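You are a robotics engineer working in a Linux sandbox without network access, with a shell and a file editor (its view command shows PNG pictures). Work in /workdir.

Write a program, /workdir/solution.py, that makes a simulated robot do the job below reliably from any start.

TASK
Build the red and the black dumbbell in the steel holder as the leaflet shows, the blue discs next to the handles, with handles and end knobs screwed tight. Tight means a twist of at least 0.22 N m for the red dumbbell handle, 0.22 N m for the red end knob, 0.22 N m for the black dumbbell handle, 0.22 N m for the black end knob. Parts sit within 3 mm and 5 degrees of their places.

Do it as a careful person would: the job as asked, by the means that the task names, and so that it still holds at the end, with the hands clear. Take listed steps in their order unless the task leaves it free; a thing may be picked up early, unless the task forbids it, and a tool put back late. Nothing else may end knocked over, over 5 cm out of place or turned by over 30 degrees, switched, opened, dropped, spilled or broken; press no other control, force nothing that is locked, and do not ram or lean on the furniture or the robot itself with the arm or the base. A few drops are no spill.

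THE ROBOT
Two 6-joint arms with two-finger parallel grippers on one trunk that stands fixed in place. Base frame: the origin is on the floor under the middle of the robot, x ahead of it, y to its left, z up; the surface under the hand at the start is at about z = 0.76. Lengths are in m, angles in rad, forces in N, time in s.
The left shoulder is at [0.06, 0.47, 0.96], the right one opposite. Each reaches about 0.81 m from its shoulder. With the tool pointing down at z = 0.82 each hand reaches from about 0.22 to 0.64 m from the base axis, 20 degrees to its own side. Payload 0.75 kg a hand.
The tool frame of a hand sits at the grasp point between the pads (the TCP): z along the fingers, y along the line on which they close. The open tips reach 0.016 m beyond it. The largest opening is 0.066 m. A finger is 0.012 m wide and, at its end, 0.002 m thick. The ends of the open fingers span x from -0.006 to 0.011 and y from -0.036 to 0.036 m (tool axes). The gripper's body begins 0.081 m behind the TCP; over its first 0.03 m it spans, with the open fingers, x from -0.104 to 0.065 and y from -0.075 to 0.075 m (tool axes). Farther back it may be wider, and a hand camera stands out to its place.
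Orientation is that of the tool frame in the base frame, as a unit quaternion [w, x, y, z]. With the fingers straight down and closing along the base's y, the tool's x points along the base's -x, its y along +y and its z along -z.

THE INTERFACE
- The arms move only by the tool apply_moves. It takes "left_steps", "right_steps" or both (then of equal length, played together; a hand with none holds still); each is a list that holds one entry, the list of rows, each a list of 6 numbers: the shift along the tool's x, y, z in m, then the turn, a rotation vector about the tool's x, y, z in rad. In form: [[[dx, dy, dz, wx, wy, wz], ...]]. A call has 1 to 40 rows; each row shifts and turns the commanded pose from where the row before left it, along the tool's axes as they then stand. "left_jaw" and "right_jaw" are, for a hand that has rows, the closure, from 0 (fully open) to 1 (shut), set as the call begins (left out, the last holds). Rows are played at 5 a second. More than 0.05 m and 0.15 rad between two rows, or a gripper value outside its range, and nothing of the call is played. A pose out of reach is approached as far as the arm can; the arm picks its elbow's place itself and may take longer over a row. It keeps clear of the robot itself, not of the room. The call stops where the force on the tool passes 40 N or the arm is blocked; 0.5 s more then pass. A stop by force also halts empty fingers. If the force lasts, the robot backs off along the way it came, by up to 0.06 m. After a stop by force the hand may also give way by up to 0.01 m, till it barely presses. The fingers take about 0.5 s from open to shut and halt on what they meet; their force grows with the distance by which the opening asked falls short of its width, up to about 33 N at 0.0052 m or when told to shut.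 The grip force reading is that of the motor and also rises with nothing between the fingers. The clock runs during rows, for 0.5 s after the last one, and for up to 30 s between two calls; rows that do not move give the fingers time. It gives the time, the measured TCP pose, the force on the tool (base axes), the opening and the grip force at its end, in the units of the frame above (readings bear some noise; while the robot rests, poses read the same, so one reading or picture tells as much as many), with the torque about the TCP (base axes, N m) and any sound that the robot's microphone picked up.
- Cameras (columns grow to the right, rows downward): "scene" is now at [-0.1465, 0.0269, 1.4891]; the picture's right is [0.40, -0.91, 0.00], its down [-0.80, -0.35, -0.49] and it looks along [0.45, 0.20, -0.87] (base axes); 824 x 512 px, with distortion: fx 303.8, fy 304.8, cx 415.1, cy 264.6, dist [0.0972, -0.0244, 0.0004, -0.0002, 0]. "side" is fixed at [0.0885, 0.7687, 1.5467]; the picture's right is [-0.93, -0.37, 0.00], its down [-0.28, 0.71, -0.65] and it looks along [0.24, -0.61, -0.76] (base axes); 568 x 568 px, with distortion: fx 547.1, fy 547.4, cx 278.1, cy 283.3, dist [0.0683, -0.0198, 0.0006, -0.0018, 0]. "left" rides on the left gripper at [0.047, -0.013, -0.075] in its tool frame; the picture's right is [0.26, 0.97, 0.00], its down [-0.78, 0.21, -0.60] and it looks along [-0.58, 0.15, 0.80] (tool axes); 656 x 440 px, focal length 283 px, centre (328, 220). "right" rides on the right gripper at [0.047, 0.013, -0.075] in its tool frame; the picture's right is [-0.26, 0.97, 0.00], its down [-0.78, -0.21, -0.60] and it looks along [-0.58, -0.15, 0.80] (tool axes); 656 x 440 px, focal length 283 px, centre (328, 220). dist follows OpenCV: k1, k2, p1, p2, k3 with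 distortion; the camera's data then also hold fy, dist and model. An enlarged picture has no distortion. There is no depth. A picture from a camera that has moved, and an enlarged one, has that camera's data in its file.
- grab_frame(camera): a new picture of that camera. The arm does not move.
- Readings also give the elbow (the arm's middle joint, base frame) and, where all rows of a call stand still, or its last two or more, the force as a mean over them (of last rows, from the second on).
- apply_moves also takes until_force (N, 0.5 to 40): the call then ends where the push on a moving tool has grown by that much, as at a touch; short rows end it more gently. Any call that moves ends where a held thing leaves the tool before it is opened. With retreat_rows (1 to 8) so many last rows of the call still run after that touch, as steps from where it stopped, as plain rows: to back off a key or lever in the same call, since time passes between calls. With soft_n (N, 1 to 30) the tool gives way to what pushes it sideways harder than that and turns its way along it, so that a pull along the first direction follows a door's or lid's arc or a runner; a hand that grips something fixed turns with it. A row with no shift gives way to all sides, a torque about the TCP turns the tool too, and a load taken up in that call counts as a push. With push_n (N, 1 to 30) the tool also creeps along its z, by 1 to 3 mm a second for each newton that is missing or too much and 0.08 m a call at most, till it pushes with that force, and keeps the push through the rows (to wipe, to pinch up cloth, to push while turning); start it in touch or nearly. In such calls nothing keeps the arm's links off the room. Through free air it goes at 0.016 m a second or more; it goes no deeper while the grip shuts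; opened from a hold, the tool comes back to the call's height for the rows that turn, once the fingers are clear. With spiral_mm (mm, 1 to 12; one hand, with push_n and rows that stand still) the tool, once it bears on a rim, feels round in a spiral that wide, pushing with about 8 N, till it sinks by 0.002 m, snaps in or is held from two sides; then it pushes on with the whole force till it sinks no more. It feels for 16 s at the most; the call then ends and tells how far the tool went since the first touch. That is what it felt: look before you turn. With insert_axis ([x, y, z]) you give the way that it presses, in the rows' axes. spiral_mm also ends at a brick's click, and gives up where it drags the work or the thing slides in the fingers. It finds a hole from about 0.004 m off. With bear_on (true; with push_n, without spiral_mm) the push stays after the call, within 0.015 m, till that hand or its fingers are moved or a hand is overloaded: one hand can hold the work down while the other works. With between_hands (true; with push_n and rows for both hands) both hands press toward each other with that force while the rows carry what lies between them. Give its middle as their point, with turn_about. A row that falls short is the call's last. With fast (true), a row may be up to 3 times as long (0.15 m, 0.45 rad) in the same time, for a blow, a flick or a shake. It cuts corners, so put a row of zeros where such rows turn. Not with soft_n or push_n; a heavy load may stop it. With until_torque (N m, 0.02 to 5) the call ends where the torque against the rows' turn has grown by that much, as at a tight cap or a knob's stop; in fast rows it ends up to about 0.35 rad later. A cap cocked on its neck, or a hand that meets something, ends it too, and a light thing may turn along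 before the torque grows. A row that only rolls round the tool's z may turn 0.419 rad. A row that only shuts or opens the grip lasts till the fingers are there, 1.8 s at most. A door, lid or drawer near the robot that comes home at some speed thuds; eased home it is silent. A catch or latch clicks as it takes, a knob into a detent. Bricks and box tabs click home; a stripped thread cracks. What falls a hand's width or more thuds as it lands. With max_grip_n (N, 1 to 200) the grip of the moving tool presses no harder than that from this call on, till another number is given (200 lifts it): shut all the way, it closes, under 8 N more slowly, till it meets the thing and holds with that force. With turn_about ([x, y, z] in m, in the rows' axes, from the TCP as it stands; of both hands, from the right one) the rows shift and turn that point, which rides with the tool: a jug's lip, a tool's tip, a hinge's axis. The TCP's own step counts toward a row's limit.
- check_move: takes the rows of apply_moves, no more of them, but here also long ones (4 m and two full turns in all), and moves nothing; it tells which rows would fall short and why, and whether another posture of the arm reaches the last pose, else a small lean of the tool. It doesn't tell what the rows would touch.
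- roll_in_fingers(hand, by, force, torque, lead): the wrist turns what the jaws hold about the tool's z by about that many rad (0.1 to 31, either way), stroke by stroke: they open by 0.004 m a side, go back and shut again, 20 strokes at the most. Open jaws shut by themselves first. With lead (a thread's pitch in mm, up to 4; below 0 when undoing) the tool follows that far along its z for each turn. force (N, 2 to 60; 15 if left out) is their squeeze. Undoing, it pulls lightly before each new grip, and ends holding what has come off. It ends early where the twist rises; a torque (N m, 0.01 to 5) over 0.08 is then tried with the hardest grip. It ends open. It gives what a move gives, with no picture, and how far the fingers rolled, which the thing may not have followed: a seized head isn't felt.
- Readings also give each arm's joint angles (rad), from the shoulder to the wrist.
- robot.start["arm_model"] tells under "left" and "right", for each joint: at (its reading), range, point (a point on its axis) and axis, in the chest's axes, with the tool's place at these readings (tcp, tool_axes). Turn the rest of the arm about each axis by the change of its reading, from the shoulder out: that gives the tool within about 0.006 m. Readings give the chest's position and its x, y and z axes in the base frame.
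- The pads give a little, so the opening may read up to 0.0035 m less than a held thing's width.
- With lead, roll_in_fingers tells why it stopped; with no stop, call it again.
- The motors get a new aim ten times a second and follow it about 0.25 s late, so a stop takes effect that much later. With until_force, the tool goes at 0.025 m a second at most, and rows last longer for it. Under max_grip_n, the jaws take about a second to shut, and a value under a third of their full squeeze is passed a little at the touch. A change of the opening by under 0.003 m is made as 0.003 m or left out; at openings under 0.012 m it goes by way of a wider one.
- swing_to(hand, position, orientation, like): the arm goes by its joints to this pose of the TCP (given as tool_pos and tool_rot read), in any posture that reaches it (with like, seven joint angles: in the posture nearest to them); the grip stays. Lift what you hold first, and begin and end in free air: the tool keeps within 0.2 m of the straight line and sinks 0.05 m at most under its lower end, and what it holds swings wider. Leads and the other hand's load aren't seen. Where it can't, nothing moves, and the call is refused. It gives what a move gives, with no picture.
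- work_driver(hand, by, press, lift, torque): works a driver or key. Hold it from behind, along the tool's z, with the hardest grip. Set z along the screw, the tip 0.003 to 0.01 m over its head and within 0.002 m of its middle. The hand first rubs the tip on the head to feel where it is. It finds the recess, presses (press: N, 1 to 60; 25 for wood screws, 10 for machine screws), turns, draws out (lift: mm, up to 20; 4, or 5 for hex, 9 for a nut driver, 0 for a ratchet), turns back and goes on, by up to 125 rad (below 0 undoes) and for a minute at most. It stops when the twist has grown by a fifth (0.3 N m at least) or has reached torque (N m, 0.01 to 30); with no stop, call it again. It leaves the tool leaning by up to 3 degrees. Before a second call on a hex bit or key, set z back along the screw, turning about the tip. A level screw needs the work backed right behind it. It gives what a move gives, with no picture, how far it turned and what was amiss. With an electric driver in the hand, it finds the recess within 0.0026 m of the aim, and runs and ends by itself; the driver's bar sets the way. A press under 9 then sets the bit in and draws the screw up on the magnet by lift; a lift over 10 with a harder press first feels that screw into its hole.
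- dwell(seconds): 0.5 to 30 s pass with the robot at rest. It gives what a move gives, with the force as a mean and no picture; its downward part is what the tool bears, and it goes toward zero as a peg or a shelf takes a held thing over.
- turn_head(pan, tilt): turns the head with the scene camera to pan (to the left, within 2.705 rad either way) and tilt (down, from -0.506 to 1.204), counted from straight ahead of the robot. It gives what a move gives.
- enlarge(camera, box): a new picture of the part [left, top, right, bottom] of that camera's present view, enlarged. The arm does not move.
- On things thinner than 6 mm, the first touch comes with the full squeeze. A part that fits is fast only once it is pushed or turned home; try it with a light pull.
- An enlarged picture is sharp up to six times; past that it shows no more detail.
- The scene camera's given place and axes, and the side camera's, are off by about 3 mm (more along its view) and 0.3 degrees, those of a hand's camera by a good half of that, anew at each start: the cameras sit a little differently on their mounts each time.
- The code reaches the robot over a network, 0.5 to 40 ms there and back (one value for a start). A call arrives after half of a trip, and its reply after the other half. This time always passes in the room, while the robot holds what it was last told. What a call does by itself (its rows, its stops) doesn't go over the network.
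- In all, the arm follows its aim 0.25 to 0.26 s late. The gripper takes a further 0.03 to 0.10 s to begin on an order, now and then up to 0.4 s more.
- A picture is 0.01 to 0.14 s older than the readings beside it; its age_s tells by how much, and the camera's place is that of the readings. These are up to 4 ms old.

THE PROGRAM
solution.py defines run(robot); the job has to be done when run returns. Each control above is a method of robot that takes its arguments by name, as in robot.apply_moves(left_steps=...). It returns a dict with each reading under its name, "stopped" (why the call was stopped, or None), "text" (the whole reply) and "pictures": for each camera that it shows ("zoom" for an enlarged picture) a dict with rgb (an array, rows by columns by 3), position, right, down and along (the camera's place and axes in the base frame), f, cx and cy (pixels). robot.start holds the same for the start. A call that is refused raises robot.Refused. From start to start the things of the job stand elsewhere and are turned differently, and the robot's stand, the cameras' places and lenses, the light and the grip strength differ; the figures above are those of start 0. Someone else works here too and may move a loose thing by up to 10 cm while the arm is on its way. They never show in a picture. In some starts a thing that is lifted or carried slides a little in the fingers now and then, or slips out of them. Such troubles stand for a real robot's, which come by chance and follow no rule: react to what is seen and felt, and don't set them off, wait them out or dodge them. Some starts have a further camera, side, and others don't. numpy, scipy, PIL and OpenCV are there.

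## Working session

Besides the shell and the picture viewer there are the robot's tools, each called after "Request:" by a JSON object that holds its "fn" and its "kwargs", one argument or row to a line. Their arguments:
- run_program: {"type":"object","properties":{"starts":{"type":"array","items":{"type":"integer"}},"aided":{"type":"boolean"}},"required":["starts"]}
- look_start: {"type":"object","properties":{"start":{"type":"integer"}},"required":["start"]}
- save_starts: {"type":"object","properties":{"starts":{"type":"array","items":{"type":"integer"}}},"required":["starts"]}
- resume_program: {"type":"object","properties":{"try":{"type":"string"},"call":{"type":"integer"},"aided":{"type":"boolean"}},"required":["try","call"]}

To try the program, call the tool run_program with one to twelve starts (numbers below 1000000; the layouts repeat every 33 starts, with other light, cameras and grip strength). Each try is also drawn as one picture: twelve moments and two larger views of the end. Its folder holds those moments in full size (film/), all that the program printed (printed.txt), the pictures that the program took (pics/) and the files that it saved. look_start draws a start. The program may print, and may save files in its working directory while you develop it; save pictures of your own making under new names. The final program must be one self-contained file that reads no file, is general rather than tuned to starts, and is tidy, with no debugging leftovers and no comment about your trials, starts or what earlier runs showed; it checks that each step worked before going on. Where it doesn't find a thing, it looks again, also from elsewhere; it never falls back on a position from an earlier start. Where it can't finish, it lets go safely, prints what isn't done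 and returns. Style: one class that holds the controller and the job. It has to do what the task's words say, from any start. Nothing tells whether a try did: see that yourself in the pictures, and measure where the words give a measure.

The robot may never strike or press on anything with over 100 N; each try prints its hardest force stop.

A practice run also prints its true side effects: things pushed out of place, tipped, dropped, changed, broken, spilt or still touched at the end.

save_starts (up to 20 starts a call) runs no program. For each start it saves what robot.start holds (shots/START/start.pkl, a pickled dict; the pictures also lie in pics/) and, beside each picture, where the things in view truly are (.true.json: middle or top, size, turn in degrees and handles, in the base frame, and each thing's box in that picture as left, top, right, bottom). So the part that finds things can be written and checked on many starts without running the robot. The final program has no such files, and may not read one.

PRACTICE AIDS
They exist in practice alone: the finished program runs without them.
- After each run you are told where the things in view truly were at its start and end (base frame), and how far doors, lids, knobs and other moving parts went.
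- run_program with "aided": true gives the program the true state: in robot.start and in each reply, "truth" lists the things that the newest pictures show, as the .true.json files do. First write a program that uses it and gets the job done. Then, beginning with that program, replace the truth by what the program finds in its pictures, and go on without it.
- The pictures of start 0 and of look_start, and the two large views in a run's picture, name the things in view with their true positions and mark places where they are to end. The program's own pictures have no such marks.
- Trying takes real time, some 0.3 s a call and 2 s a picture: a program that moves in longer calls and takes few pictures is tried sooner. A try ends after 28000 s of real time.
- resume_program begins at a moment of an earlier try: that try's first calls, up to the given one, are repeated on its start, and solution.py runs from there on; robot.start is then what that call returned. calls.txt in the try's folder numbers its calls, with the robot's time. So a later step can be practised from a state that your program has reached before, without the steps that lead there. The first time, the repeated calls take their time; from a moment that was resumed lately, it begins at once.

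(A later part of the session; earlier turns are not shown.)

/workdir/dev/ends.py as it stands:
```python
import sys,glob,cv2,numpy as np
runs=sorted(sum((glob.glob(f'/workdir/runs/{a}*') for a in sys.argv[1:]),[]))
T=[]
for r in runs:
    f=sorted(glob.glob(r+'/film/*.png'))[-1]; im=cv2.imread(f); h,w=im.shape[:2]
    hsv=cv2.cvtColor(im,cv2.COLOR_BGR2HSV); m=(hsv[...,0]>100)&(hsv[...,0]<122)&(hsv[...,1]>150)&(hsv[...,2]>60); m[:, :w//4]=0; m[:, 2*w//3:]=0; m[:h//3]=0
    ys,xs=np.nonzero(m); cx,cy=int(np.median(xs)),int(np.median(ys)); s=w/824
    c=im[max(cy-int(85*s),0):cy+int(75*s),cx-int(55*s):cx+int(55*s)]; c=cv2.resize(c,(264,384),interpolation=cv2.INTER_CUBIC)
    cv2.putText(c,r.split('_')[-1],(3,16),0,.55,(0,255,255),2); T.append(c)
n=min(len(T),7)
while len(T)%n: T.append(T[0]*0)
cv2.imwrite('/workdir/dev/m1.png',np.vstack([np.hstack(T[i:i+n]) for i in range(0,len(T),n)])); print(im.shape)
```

Request:
{"fn": "run_program", "kwargs": {
  "starts": [211,226,227,228,229,230,232]
}}

```text
start 211: the program ran to its end; ended at 2422 s after 986 calls; force stops 0; side effects: none; picture: runs/044_start211/film.png
truly, at the start (base frame, m): steel dumbbell holder middle [0.381, 0.216, 0.77], turned -75.0 degrees; red dumbbell end middle [0.495, 0.485, 0.809], turned -90.0 degrees; small weight disc middle [0.335, 0.573, 0.771], turned -90.0 degrees; middle weight disc middle [0.415, -0.065, 0.773], turned -90.0 degrees; large weight disc middle [0.415, 0.397, 0.774], turned -90.0 degrees; large weight disc middle [0.335, 0.023, 0.774], turned -90.0 degrees; middle weight disc middle [0.335, -0.153, 0.773], turned -90.0 degrees; small weight disc middle [0.335, 0.485, 0.771], turned -90.0 degrees; black dumbbell end middle [0.495, -0.065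, 0.809], turned -90.0 degrees; small weight disc middle [0.415, -0.153, 0.771], turned -90.0 degrees; middle weight disc middle [0.415, 0.485, 0.773], turned -90.0 degrees; large weight disc middle [0.335, 0.397, 0.774], turned -90.0 degrees; large weight disc middle [0.335, -0.065, 0.774], turned -90.0 degrees; middle weight disc middle [0.415, 0.573, 0.773], turned -90.0 degrees; small weight disc middle [0.415, 0.023, 0.771], turned -90.0 degrees; red dumbbell handle middle [0.495, 0.573, 0.86], turned -90.0 degrees
truly, at the end (base frame, m): steel dumbbell holder middle [0.381, 0.216, 0.77], turned -75.0 degrees; red dumbbell end middle [0.366, 0.272, 0.817], turned -18.0 degrees; small weight disc middle [0.365, 0.272, 0.801], turned -147.0 degrees; middle weight disc middle [0.396, 0.16, 1.0], turned -75.0 degrees; large weight disc middle [0.366, 0.272, 0.837], turned -115.0 degrees; large weight disc middle [0.396, 0.16, 0.981], turned -74.0 degrees; middle weight disc middle [0.396, 0.16, 0.818], turned -69.0 degrees; small weight disc middle [0.366, 0.272, 1.016], turned -126.0 degrees; black dumbbell end middle [0.396, 0.16, 0.817], turned -17.0 degrees; small weight disc middle [0.396, 0.16, 1.016], turned -56.0 degrees; middle weight disc middle [0.365, 0.272, 0.818], turned -167.0 degrees; large weight disc middle [0.366, 0.272, 0.981], turned -109.0 degrees; large weight disc middle [0.396, 0.16, 0.837], turned -87.0 degrees; middle weight disc middle [0.366, 0.272, 1.0], turned -139.0 degrees; small weight disc middle [0.396, 0.16, 0.801], turned -98.0 degrees; red dumbbell handle middle [0.366, 0.272, 0.943], turned -156.0 degrees
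Trouble: the green disc of the red dumbbell is not on its seat.
Both dumbbells are built, with handles and knobs tight.

start 226: the program ran to its end; ended at 2242 s after 914 calls; force stops 0; side effects: none; picture: runs/044_start226/film.png
truly, at the start (base frame, m): steel dumbbell holder middle [0.403, 0.257, 0.77], turned 171.0 degrees; red dumbbell end middle [0.494, 0.502, 0.809], turned -92.0 degrees; small weight disc middle [0.337, 0.596, 0.771], turned -92.0 degrees; middle weight disc middle [0.415, -0.065, 0.773], turned -90.0 degrees; large weight disc middle [0.411, 0.417, 0.774], turned -92.0 degrees; large weight disc middle [0.335, 0.023, 0.774], turned -90.0 degrees; middle weight disc middle [0.335, -0.153, 0.773], turned -90.0 degrees; small weight disc middle [0.334, 0.508, 0.771], turned -92.0 degrees; black dumbbell end middle [0.503, -0.052, 0.809], turned 59.0 degrees; small weight disc middle [0.415, -0.153, 0.771], turned -90.0 degrees; middle weight disc middle [0.414, 0.505, 0.773], turned -92.0 degrees; large weight disc middle [0.331, 0.42, 0.774], turned -92.0 degrees; large weight disc middle [0.335, -0.065, 0.774], turned -90.0 degrees; middle weight disc middle [0.417, 0.593, 0.773], turned -92.0 degrees; small weight disc middle [0.415, 0.023, 0.771], turned -90.0 degrees; red dumbbell handle middle [0.497, 0.59, 0.86], turned -92.0 degrees
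truly, at the end (base frame, m): steel dumbbell holder middle [0.403, 0.258, 0.77], turned 171.0 degrees; red dumbbell end middle [0.346, 0.267, 0.817], turned -72.0 degrees; small weight disc middle [0.346, 0.267, 0.801], turned -154.0 degrees; middle weight disc middle [0.46, 0.249, 1.0], turned -52.0 degrees; large weight disc middle [0.346, 0.267, 0.837], turned -122.0 degrees; large weight disc middle [0.46, 0.248, 0.981], turned -63.0 degrees; middle weight disc middle [0.46, 0.249, 0.818], turned -56.0 degrees; small weight disc middle [0.345, 0.267, 1.016], turned -139.0 degrees; black dumbbell end middle [0.461, 0.249, 0.817], turned 108.0 degrees; small weight disc middle [0.461, 0.249, 1.016], turned -44.0 degrees; middle weight disc middle [0.346, 0.267, 0.818], turned -106.0 degrees; large weight disc middle [0.346, 0.266, 0.981], turned -120.0 degrees; large weight disc middle [0.46, 0.249, 0.837], turned -58.0 degrees; middle weight disc middle [0.346, 0.267, 1.0], turned -148.0 degrees; small weight disc middle [0.46, 0.249, 0.801], turned -82.0 degrees; red dumbbell handle middle [0.346, 0.267, 0.943], turned -160.0 degrees
Both dumbbells are built, with handles and knobs tight.

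start 227: the program ran to its end; ended at 2284 s after 923 calls; force stops 0; side effects: none; picture: runs/044_start227/film.png
truly, at the start (base frame, m): steel dumbbell holder middle [0.349, -0.149, 0.77], turned 65.0 degrees; red dumbbell end middle [0.445, 0.135, 0.809], turned -90.0 degrees; small weight disc middle [0.285, 0.223, 0.771], turned -90.0 degrees; middle weight disc middle [0.363, -0.431, 0.773], turned -91.0 degrees; large weight disc middle [0.365, 0.047, 0.774], turned -90.0 degrees; large weight disc middle [0.285, -0.341, 0.774], turned -91.0 degrees; middle weight disc middle [0.282, -0.517, 0.773], turned -91.0 degrees; small weight disc middle [0.285, 0.135, 0.771], turned -90.0 degrees; black dumbbell end middle [0.462, -0.42, 0.809], turned -167.0 degrees; small weight disc middle [0.362, -0.519, 0.771], turned -91.0 degrees; middle weight disc middle [0.365, 0.135, 0.773], turned -90.0 degrees; large weight disc middle [0.285, 0.047, 0.774], turned -90.0 degrees; large weight disc middle [0.284, -0.429, 0.774], turned -91.0 degrees; middle weight disc middle [0.365, 0.223, 0.773], turned -90.0 degrees; small weight disc middle [0.365, -0.343, 0.771], turned -91.0 degrees; red dumbbell handle middle [0.445, 0.223, 0.86], turned -90.0 degrees
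truly, at the end (base frame, m): steel dumbbell holder middle [0.349, -0.149, 0.77], turned 65.0 degrees; red dumbbell end middle [0.373, -0.096, 0.817], turned -58.0 degrees; small weight disc middle [0.373, -0.096, 0.801], turned -126.0 degrees; middle weight disc middle [0.325, -0.202, 1.0], turned -54.0 degrees; large weight disc middle [0.374, -0.096, 0.837], turned -72.0 degrees; large weight disc middle [0.325, -0.202, 0.981], turned -60.0 degrees; middle weight disc middle [0.324, -0.202, 0.818], turned -36.0 degrees; small weight disc middle [0.373, -0.096, 1.016], turned -17.0 degrees; black dumbbell end middle [0.325, -0.202, 0.817], turned -117.0 degrees; small weight disc middle [0.325, -0.201, 1.016], turned -36.0 degrees; middle weight disc middle [0.373, -0.097, 0.818], turned -123.0 degrees; large weight disc middle [0.373, -0.096, 0.981], turned -108.0 degrees; large weight disc middle [0.324, -0.202, 0.837], turned -60.0 degrees; middle weight disc middle [0.373, -0.096, 1.0], turned -33.0 degrees; small weight disc middle [0.324, -0.202, 0.801], turned -71.0 degrees; red dumbbell handle middle [0.373, -0.096, 0.943], turned -147.0 degrees
Both dumbbells are built, with handles and knobs tight.

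start 228: the program ran to its end; ended at 2405 s after 946 calls; force stops 0; side effects: none; picture: runs/044_start228/film.png
truly, at the start (base frame, m): steel dumbbell holder middle [0.37, -0.126, 0.77], turned 150.0 degrees; red dumbbell end middle [0.445, 0.135, 0.809], turned -90.0 degrees; small weight disc middle [0.285, 0.223, 0.771], turned -90.0 degrees; middle weight disc middle [0.365, -0.415, 0.773], turned -90.0 degrees; large weight disc middle [0.365, 0.047, 0.774], turned -90.0 degrees; large weight disc middle [0.285, -0.327, 0.774], turned -90.0 degrees; middle weight disc middle [0.285, -0.503, 0.773], turned -90.0 degrees; small weight disc middle [0.285, 0.135, 0.771], turned -90.0 degrees; black dumbbell end middle [0.458, -0.407, 0.809], turned 106.0 degrees; small weight disc middle [0.365, -0.503, 0.771], turned -90.0 degrees; middle weight disc middle [0.365, 0.135, 0.773], turned -90.0 degrees; large weight disc middle [0.285, 0.047, 0.774], turned -90.0 degrees; large weight disc middle [0.285, -0.415, 0.774], turned -90.0 degrees; middle weight disc middle [0.365, 0.223, 0.773], turned -90.0 degrees; small weight disc middle [0.365, -0.327, 0.771], turned -90.0 degrees; red dumbbell handle middle [0.445, 0.223, 0.86], turned -90.0 degrees
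truly, at the end (base frame, m): steel dumbbell holder middle [0.37, -0.126, 0.77], turned 150.0 degrees; red dumbbell end middle [0.319, -0.098, 0.817], turned -93.0 degrees; small weight disc middle [0.32, -0.097, 0.801], turned -143.0 degrees; middle weight disc middle [0.42, -0.155, 1.0], turned -60.0 degrees; large weight disc middle [0.319, -0.097, 0.837], turned -82.0 degrees; large weight disc middle [0.42, -0.155, 0.981], turned -82.0 degrees; middle weight disc middle [0.42, -0.155, 0.818], turned -41.0 degrees; small weight disc middle [0.319, -0.098, 1.016], turned -101.0 degrees; black dumbbell end middle [0.42, -0.155, 0.817], turned 147.0 degrees; small weight disc middle [0.42, -0.155, 1.016], turned -42.0 degrees; middle weight disc middle [0.319, -0.097, 0.818], turned -118.0 degrees; large weight disc middle [0.319, -0.098, 0.981], turned -98.0 degrees; large weight disc middle [0.42, -0.155, 0.837], turned -64.0 degrees; middle weight disc middle [0.319, -0.098, 1.0], turned -41.0 degrees; small weight disc middle [0.42, -0.155, 0.801], turned -77.0 degrees; red dumbbell handle middle [0.319, -0.098, 0.943], turned -143.0 degrees
Trouble: the green disc of the red dumbbell slipped out of the left hand.
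Both dumbbells are built, with handles and knobs tight.

start 229: the program ran to its end; ended at 2211 s after 886 calls; force stops 0; side effects: none; picture: runs/044_start229/film.png
truly, at the start (base frame, m): steel dumbbell holder middle [0.412, 0.189, 0.77], turned 168.0 degrees; red dumbbell end middle [0.494, 0.499, 0.809], turned -90.0 degrees; small weight disc middle [0.334, 0.588, 0.771], turned -90.0 degrees; middle weight disc middle [0.415, -0.065, 0.773], turned -90.0 degrees; large weight disc middle [0.414, 0.411, 0.774], turned -90.0 degrees; large weight disc middle [0.335, 0.023, 0.774], turned -90.0 degrees; middle weight disc middle [0.335, -0.153, 0.773], turned -90.0 degrees; small weight disc middle [0.334, 0.5, 0.771], turned -90.0 degrees; black dumbbell end middle [0.495, -0.065, 0.809], turned -90.0 degrees; small weight disc middle [0.415, -0.153, 0.771], turned -90.0 degrees; middle weight disc middle [0.414, 0.499, 0.773], turned -90.0 degrees; large weight disc middle [0.334, 0.412, 0.774], turned -90.0 degrees; large weight disc middle [0.335, -0.065, 0.774], turned -90.0 degrees; middle weight disc middle [0.414, 0.587, 0.773], turned -90.0 degrees; small weight disc middle [0.415, 0.023, 0.771], turned -90.0 degrees; red dumbbell handle middle [0.494, 0.587, 0.86], turned -90.0 degrees
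truly, at the end (base frame, m): steel dumbbell holder middle [0.412, 0.189, 0.77], turned 168.0 degrees; red dumbbell end middle [0.356, 0.202, 0.817], turned -75.0 degrees; small weight disc middle [0.356, 0.202, 0.801], turned -159.0 degrees; middle weight disc middle [0.469, 0.177, 1.0], turned -12.0 degrees; large weight disc middle [0.355, 0.202, 0.837], turned -124.0 degrees; large weight disc middle [0.468, 0.177, 0.981], turned -68.0 degrees; middle weight disc middle [0.469, 0.177, 0.818], turned -58.0 degrees; small weight disc middle [0.355, 0.202, 1.016], turned -138.0 degrees; black dumbbell end middle [0.469, 0.177, 0.817], turned -15.0 degrees; small weight disc middle [0.469, 0.177, 1.016], turned -48.0 degrees; middle weight disc middle [0.355, 0.202, 0.818], turned -110.0 degrees; large weight disc middle [0.356, 0.202, 0.981], turned -121.0 degrees; large weight disc middle [0.468, 0.177, 0.837], turned -65.0 degrees; middle weight disc middle [0.356, 0.202, 1.0], turned -150.0 degrees; small weight disc middle [0.469, 0.177, 0.801], turned -91.0 degrees; red dumbbell handle middle [0.356, 0.202, 0.943], turned -163.0 degrees
Both dumbbells are built, with handles and knobs tight.

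start 230: the program ran to its end; ended at 2260 s after 915 calls; force stops 0; side effects: none; picture: runs/044_start230/film.png
truly, at the start (base frame, m): steel dumbbell holder middle [0.352, 0.172, 0.77], turned 144.0 degrees; red dumbbell end middle [0.442, 0.458, 0.809], turned -95.0 degrees; small weight disc middle [0.291, 0.559, 0.771], turned -95.0 degrees; middle weight disc middle [0.365, -0.115, 0.773], turned -90.0 degrees; large weight disc middle [0.355, 0.377, 0.774], turned -95.0 degrees; large weight disc middle [0.285, -0.027, 0.774], turned -90.0 degrees; middle weight disc middle [0.285, -0.203, 0.773], turned -90.0 degrees; small weight disc middle [0.283, 0.472, 0.771], turned -95.0 degrees; black dumbbell end middle [0.439, -0.133, 0.809], turned 139.0 degrees; small weight disc middle [0.365, -0.203, 0.771], turned -90.0 degrees; middle weight disc middle [0.363, 0.465, 0.773], turned -95.0 degrees; large weight disc middle [0.275, 0.384, 0.774], turned -95.0 degrees; large weight disc middle [0.285, -0.115, 0.774], turned -90.0 degrees; middle weight disc middle [0.37, 0.553, 0.773], turned -95.0 degrees; small weight disc middle [0.365, -0.027, 0.771], turned -90.0 degrees; red dumbbell handle middle [0.45, 0.546, 0.86], turned -95.0 degrees
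truly, at the end (base frame, m): steel dumbbell holder middle [0.352, 0.172, 0.77], turned 144.0 degrees; red dumbbell end middle [0.305, 0.207, 0.817], turned -39.0 degrees; small weight disc middle [0.306, 0.207, 0.801], turned -166.0 degrees; middle weight disc middle [0.399, 0.138, 1.0], turned -123.0 degrees; large weight disc middle [0.305, 0.207, 0.837], turned -127.0 degrees; large weight disc middle [0.399, 0.138, 0.981], turned -70.0 degrees; middle weight disc middle [0.399, 0.138, 0.818], turned -59.0 degrees; small weight disc middle [0.305, 0.207, 1.016], turned -142.0 degrees; black dumbbell end middle [0.399, 0.138, 0.817], turned 141.0 degrees; small weight disc middle [0.399, 0.138, 1.016], turned -116.0 degrees; middle weight disc middle [0.305, 0.207, 0.818], turned -113.0 degrees; large weight disc middle [0.306, 0.207, 0.981], turned -120.0 degrees; large weight disc middle [0.399, 0.138, 0.837], turned -70.0 degrees; middle weight disc middle [0.305, 0.207, 1.0], turned -155.0 degrees; small weight disc middle [0.398, 0.138, 0.801], turned -97.0 degrees; red dumbbell handle middle [0.305, 0.207, 0.943], turned -167.0 degrees
Both dumbbells are built, with handles and knobs tight.

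start 232: the program ran to its end; ended at 2211 s after 897 calls; force stops 0; side effects: none; picture: runs/044_start232/film.png
truly, at the start (base frame, m): steel dumbbell holder middle [0.352, 0.157, 0.77], turned 150.0 degrees; red dumbbell end middle [0.445, 0.435, 0.809], turned -90.0 degrees; small weight disc middle [0.285, 0.523, 0.771], turned -90.0 degrees; middle weight disc middle [0.365, -0.115, 0.773], turned -90.0 degrees; large weight disc middle [0.365, 0.347, 0.774], turned -90.0 degrees; large weight disc middle [0.285, -0.027, 0.774], turned -90.0 degrees; middle weight disc middle [0.285, -0.203, 0.773], turned -90.0 degrees; small weight disc middle [0.285, 0.435, 0.771], turned -90.0 degrees; black dumbbell end middle [0.445, -0.115, 0.809], turned -90.0 degrees; small weight disc middle [0.365, -0.203, 0.771], turned -90.0 degrees; middle weight disc middle [0.365, 0.435, 0.773], turned -90.0 degrees; large weight disc middle [0.285, 0.347, 0.774], turned -90.0 degrees; large weight disc middle [0.285, -0.115, 0.774], turned -90.0 degrees; middle weight disc middle [0.365, 0.523, 0.773], turned -90.0 degrees; small weight disc middle [0.365, -0.027, 0.771], turned -90.0 degrees; red dumbbell handle middle [0.445, 0.523, 0.86], turned -90.0 degrees
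truly, at the end (base frame, m): steel dumbbell holder middle [0.352, 0.157, 0.77], turned 150.0 degrees; red dumbbell end middle [0.302, 0.186, 0.817], turned -33.0 degrees; small weight disc middle [0.302, 0.186, 0.801], turned -156.0 degrees; middle weight disc middle [0.402, 0.128, 1.0], turned -123.0 degrees; large weight disc middle [0.302, 0.186, 0.837], turned -121.0 degrees; large weight disc middle [0.402, 0.127, 0.981], turned -70.0 degrees; middle weight disc middle [0.402, 0.127, 0.818], turned -59.0 degrees; small weight disc middle [0.302, 0.187, 1.016], turned -132.0 degrees; black dumbbell end middle [0.402, 0.127, 0.817], turned -93.0 degrees; small weight disc middle [0.402, 0.127, 1.016], turned -116.0 degrees; middle weight disc middle [0.302, 0.186, 0.818], turned -122.0 degrees; large weight disc middle [0.303, 0.186, 0.981], turned -112.0 degrees; large weight disc middle [0.402, 0.127, 0.837], turned -69.0 degrees; middle weight disc middle [0.303, 0.186, 1.0], turned -151.0 degrees; small weight disc middle [0.402, 0.127, 0.801], turned -97.0 degrees; red dumbbell handle middle [0.302, 0.186, 0.943], turned -162.0 degrees
Both dumbbells are built, with handles and knobs tight.
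```

```bash
cd /workdir; cmp solution.py dev/main_v7.py && cmp solution.py runs/044_start232/solution.py && echo "solution.py is the tried version"; python3 dev/ends.py 044_; echo; cat runs/04[1-4]_*/printed.txt | sed -E 's/the (yellow|green|blue) disc of the (red|black) dumbbell|the (red|black) (end|knob|handle)/PART/; s/(left|right) hand/hand/' | sort | uniq -c; echo "tries with slips:"; grep -l "slipped out" runs/04[1-4]_*/printed.txt | wc -l; echo "tries with any trouble:"; grep -l "Trouble" runs/04[1-4]_*/printed.txt | wc -l; ls -d runs/04[1-4]_* | wc -l
```

```text
solution.py is the tried version
(400, 640, 3)

     33 Both dumbbells are built, with handles and knobs tight.
      1 Trouble: PART has swung in the fingers.
      1 Trouble: PART is not on its seat.
      2 Trouble: PART is not where it was expected.
     16 Trouble: PART slipped out of the hand.
      2 Trouble: the hand did not get hold of PART.
tries with slips:
8
tries with any trouble:
11
33
```

View /workdir/dev/m1.png

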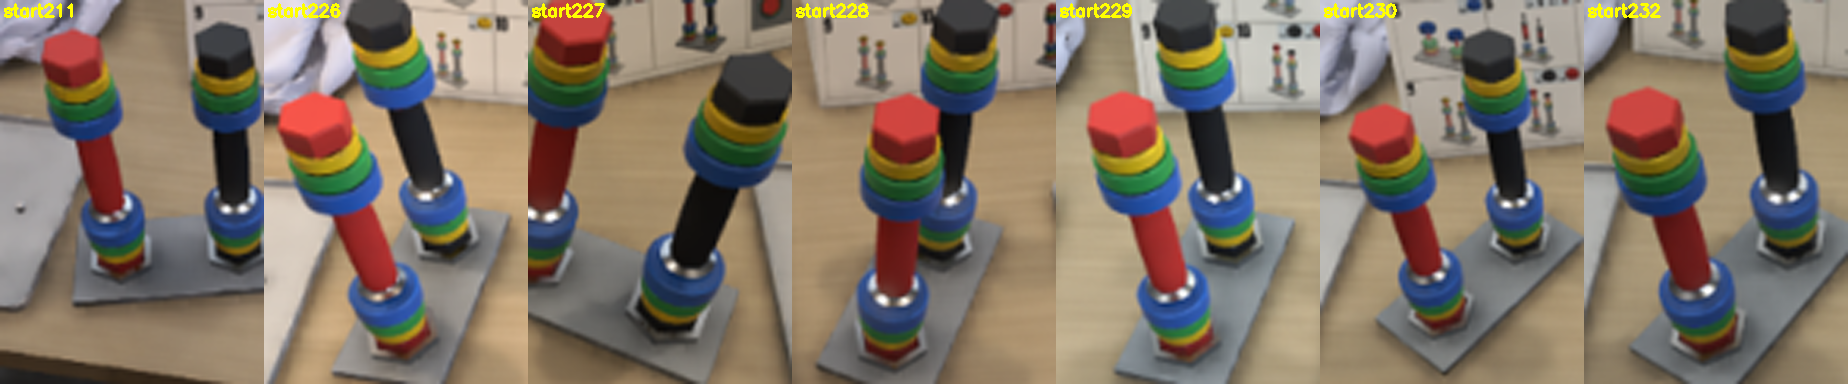

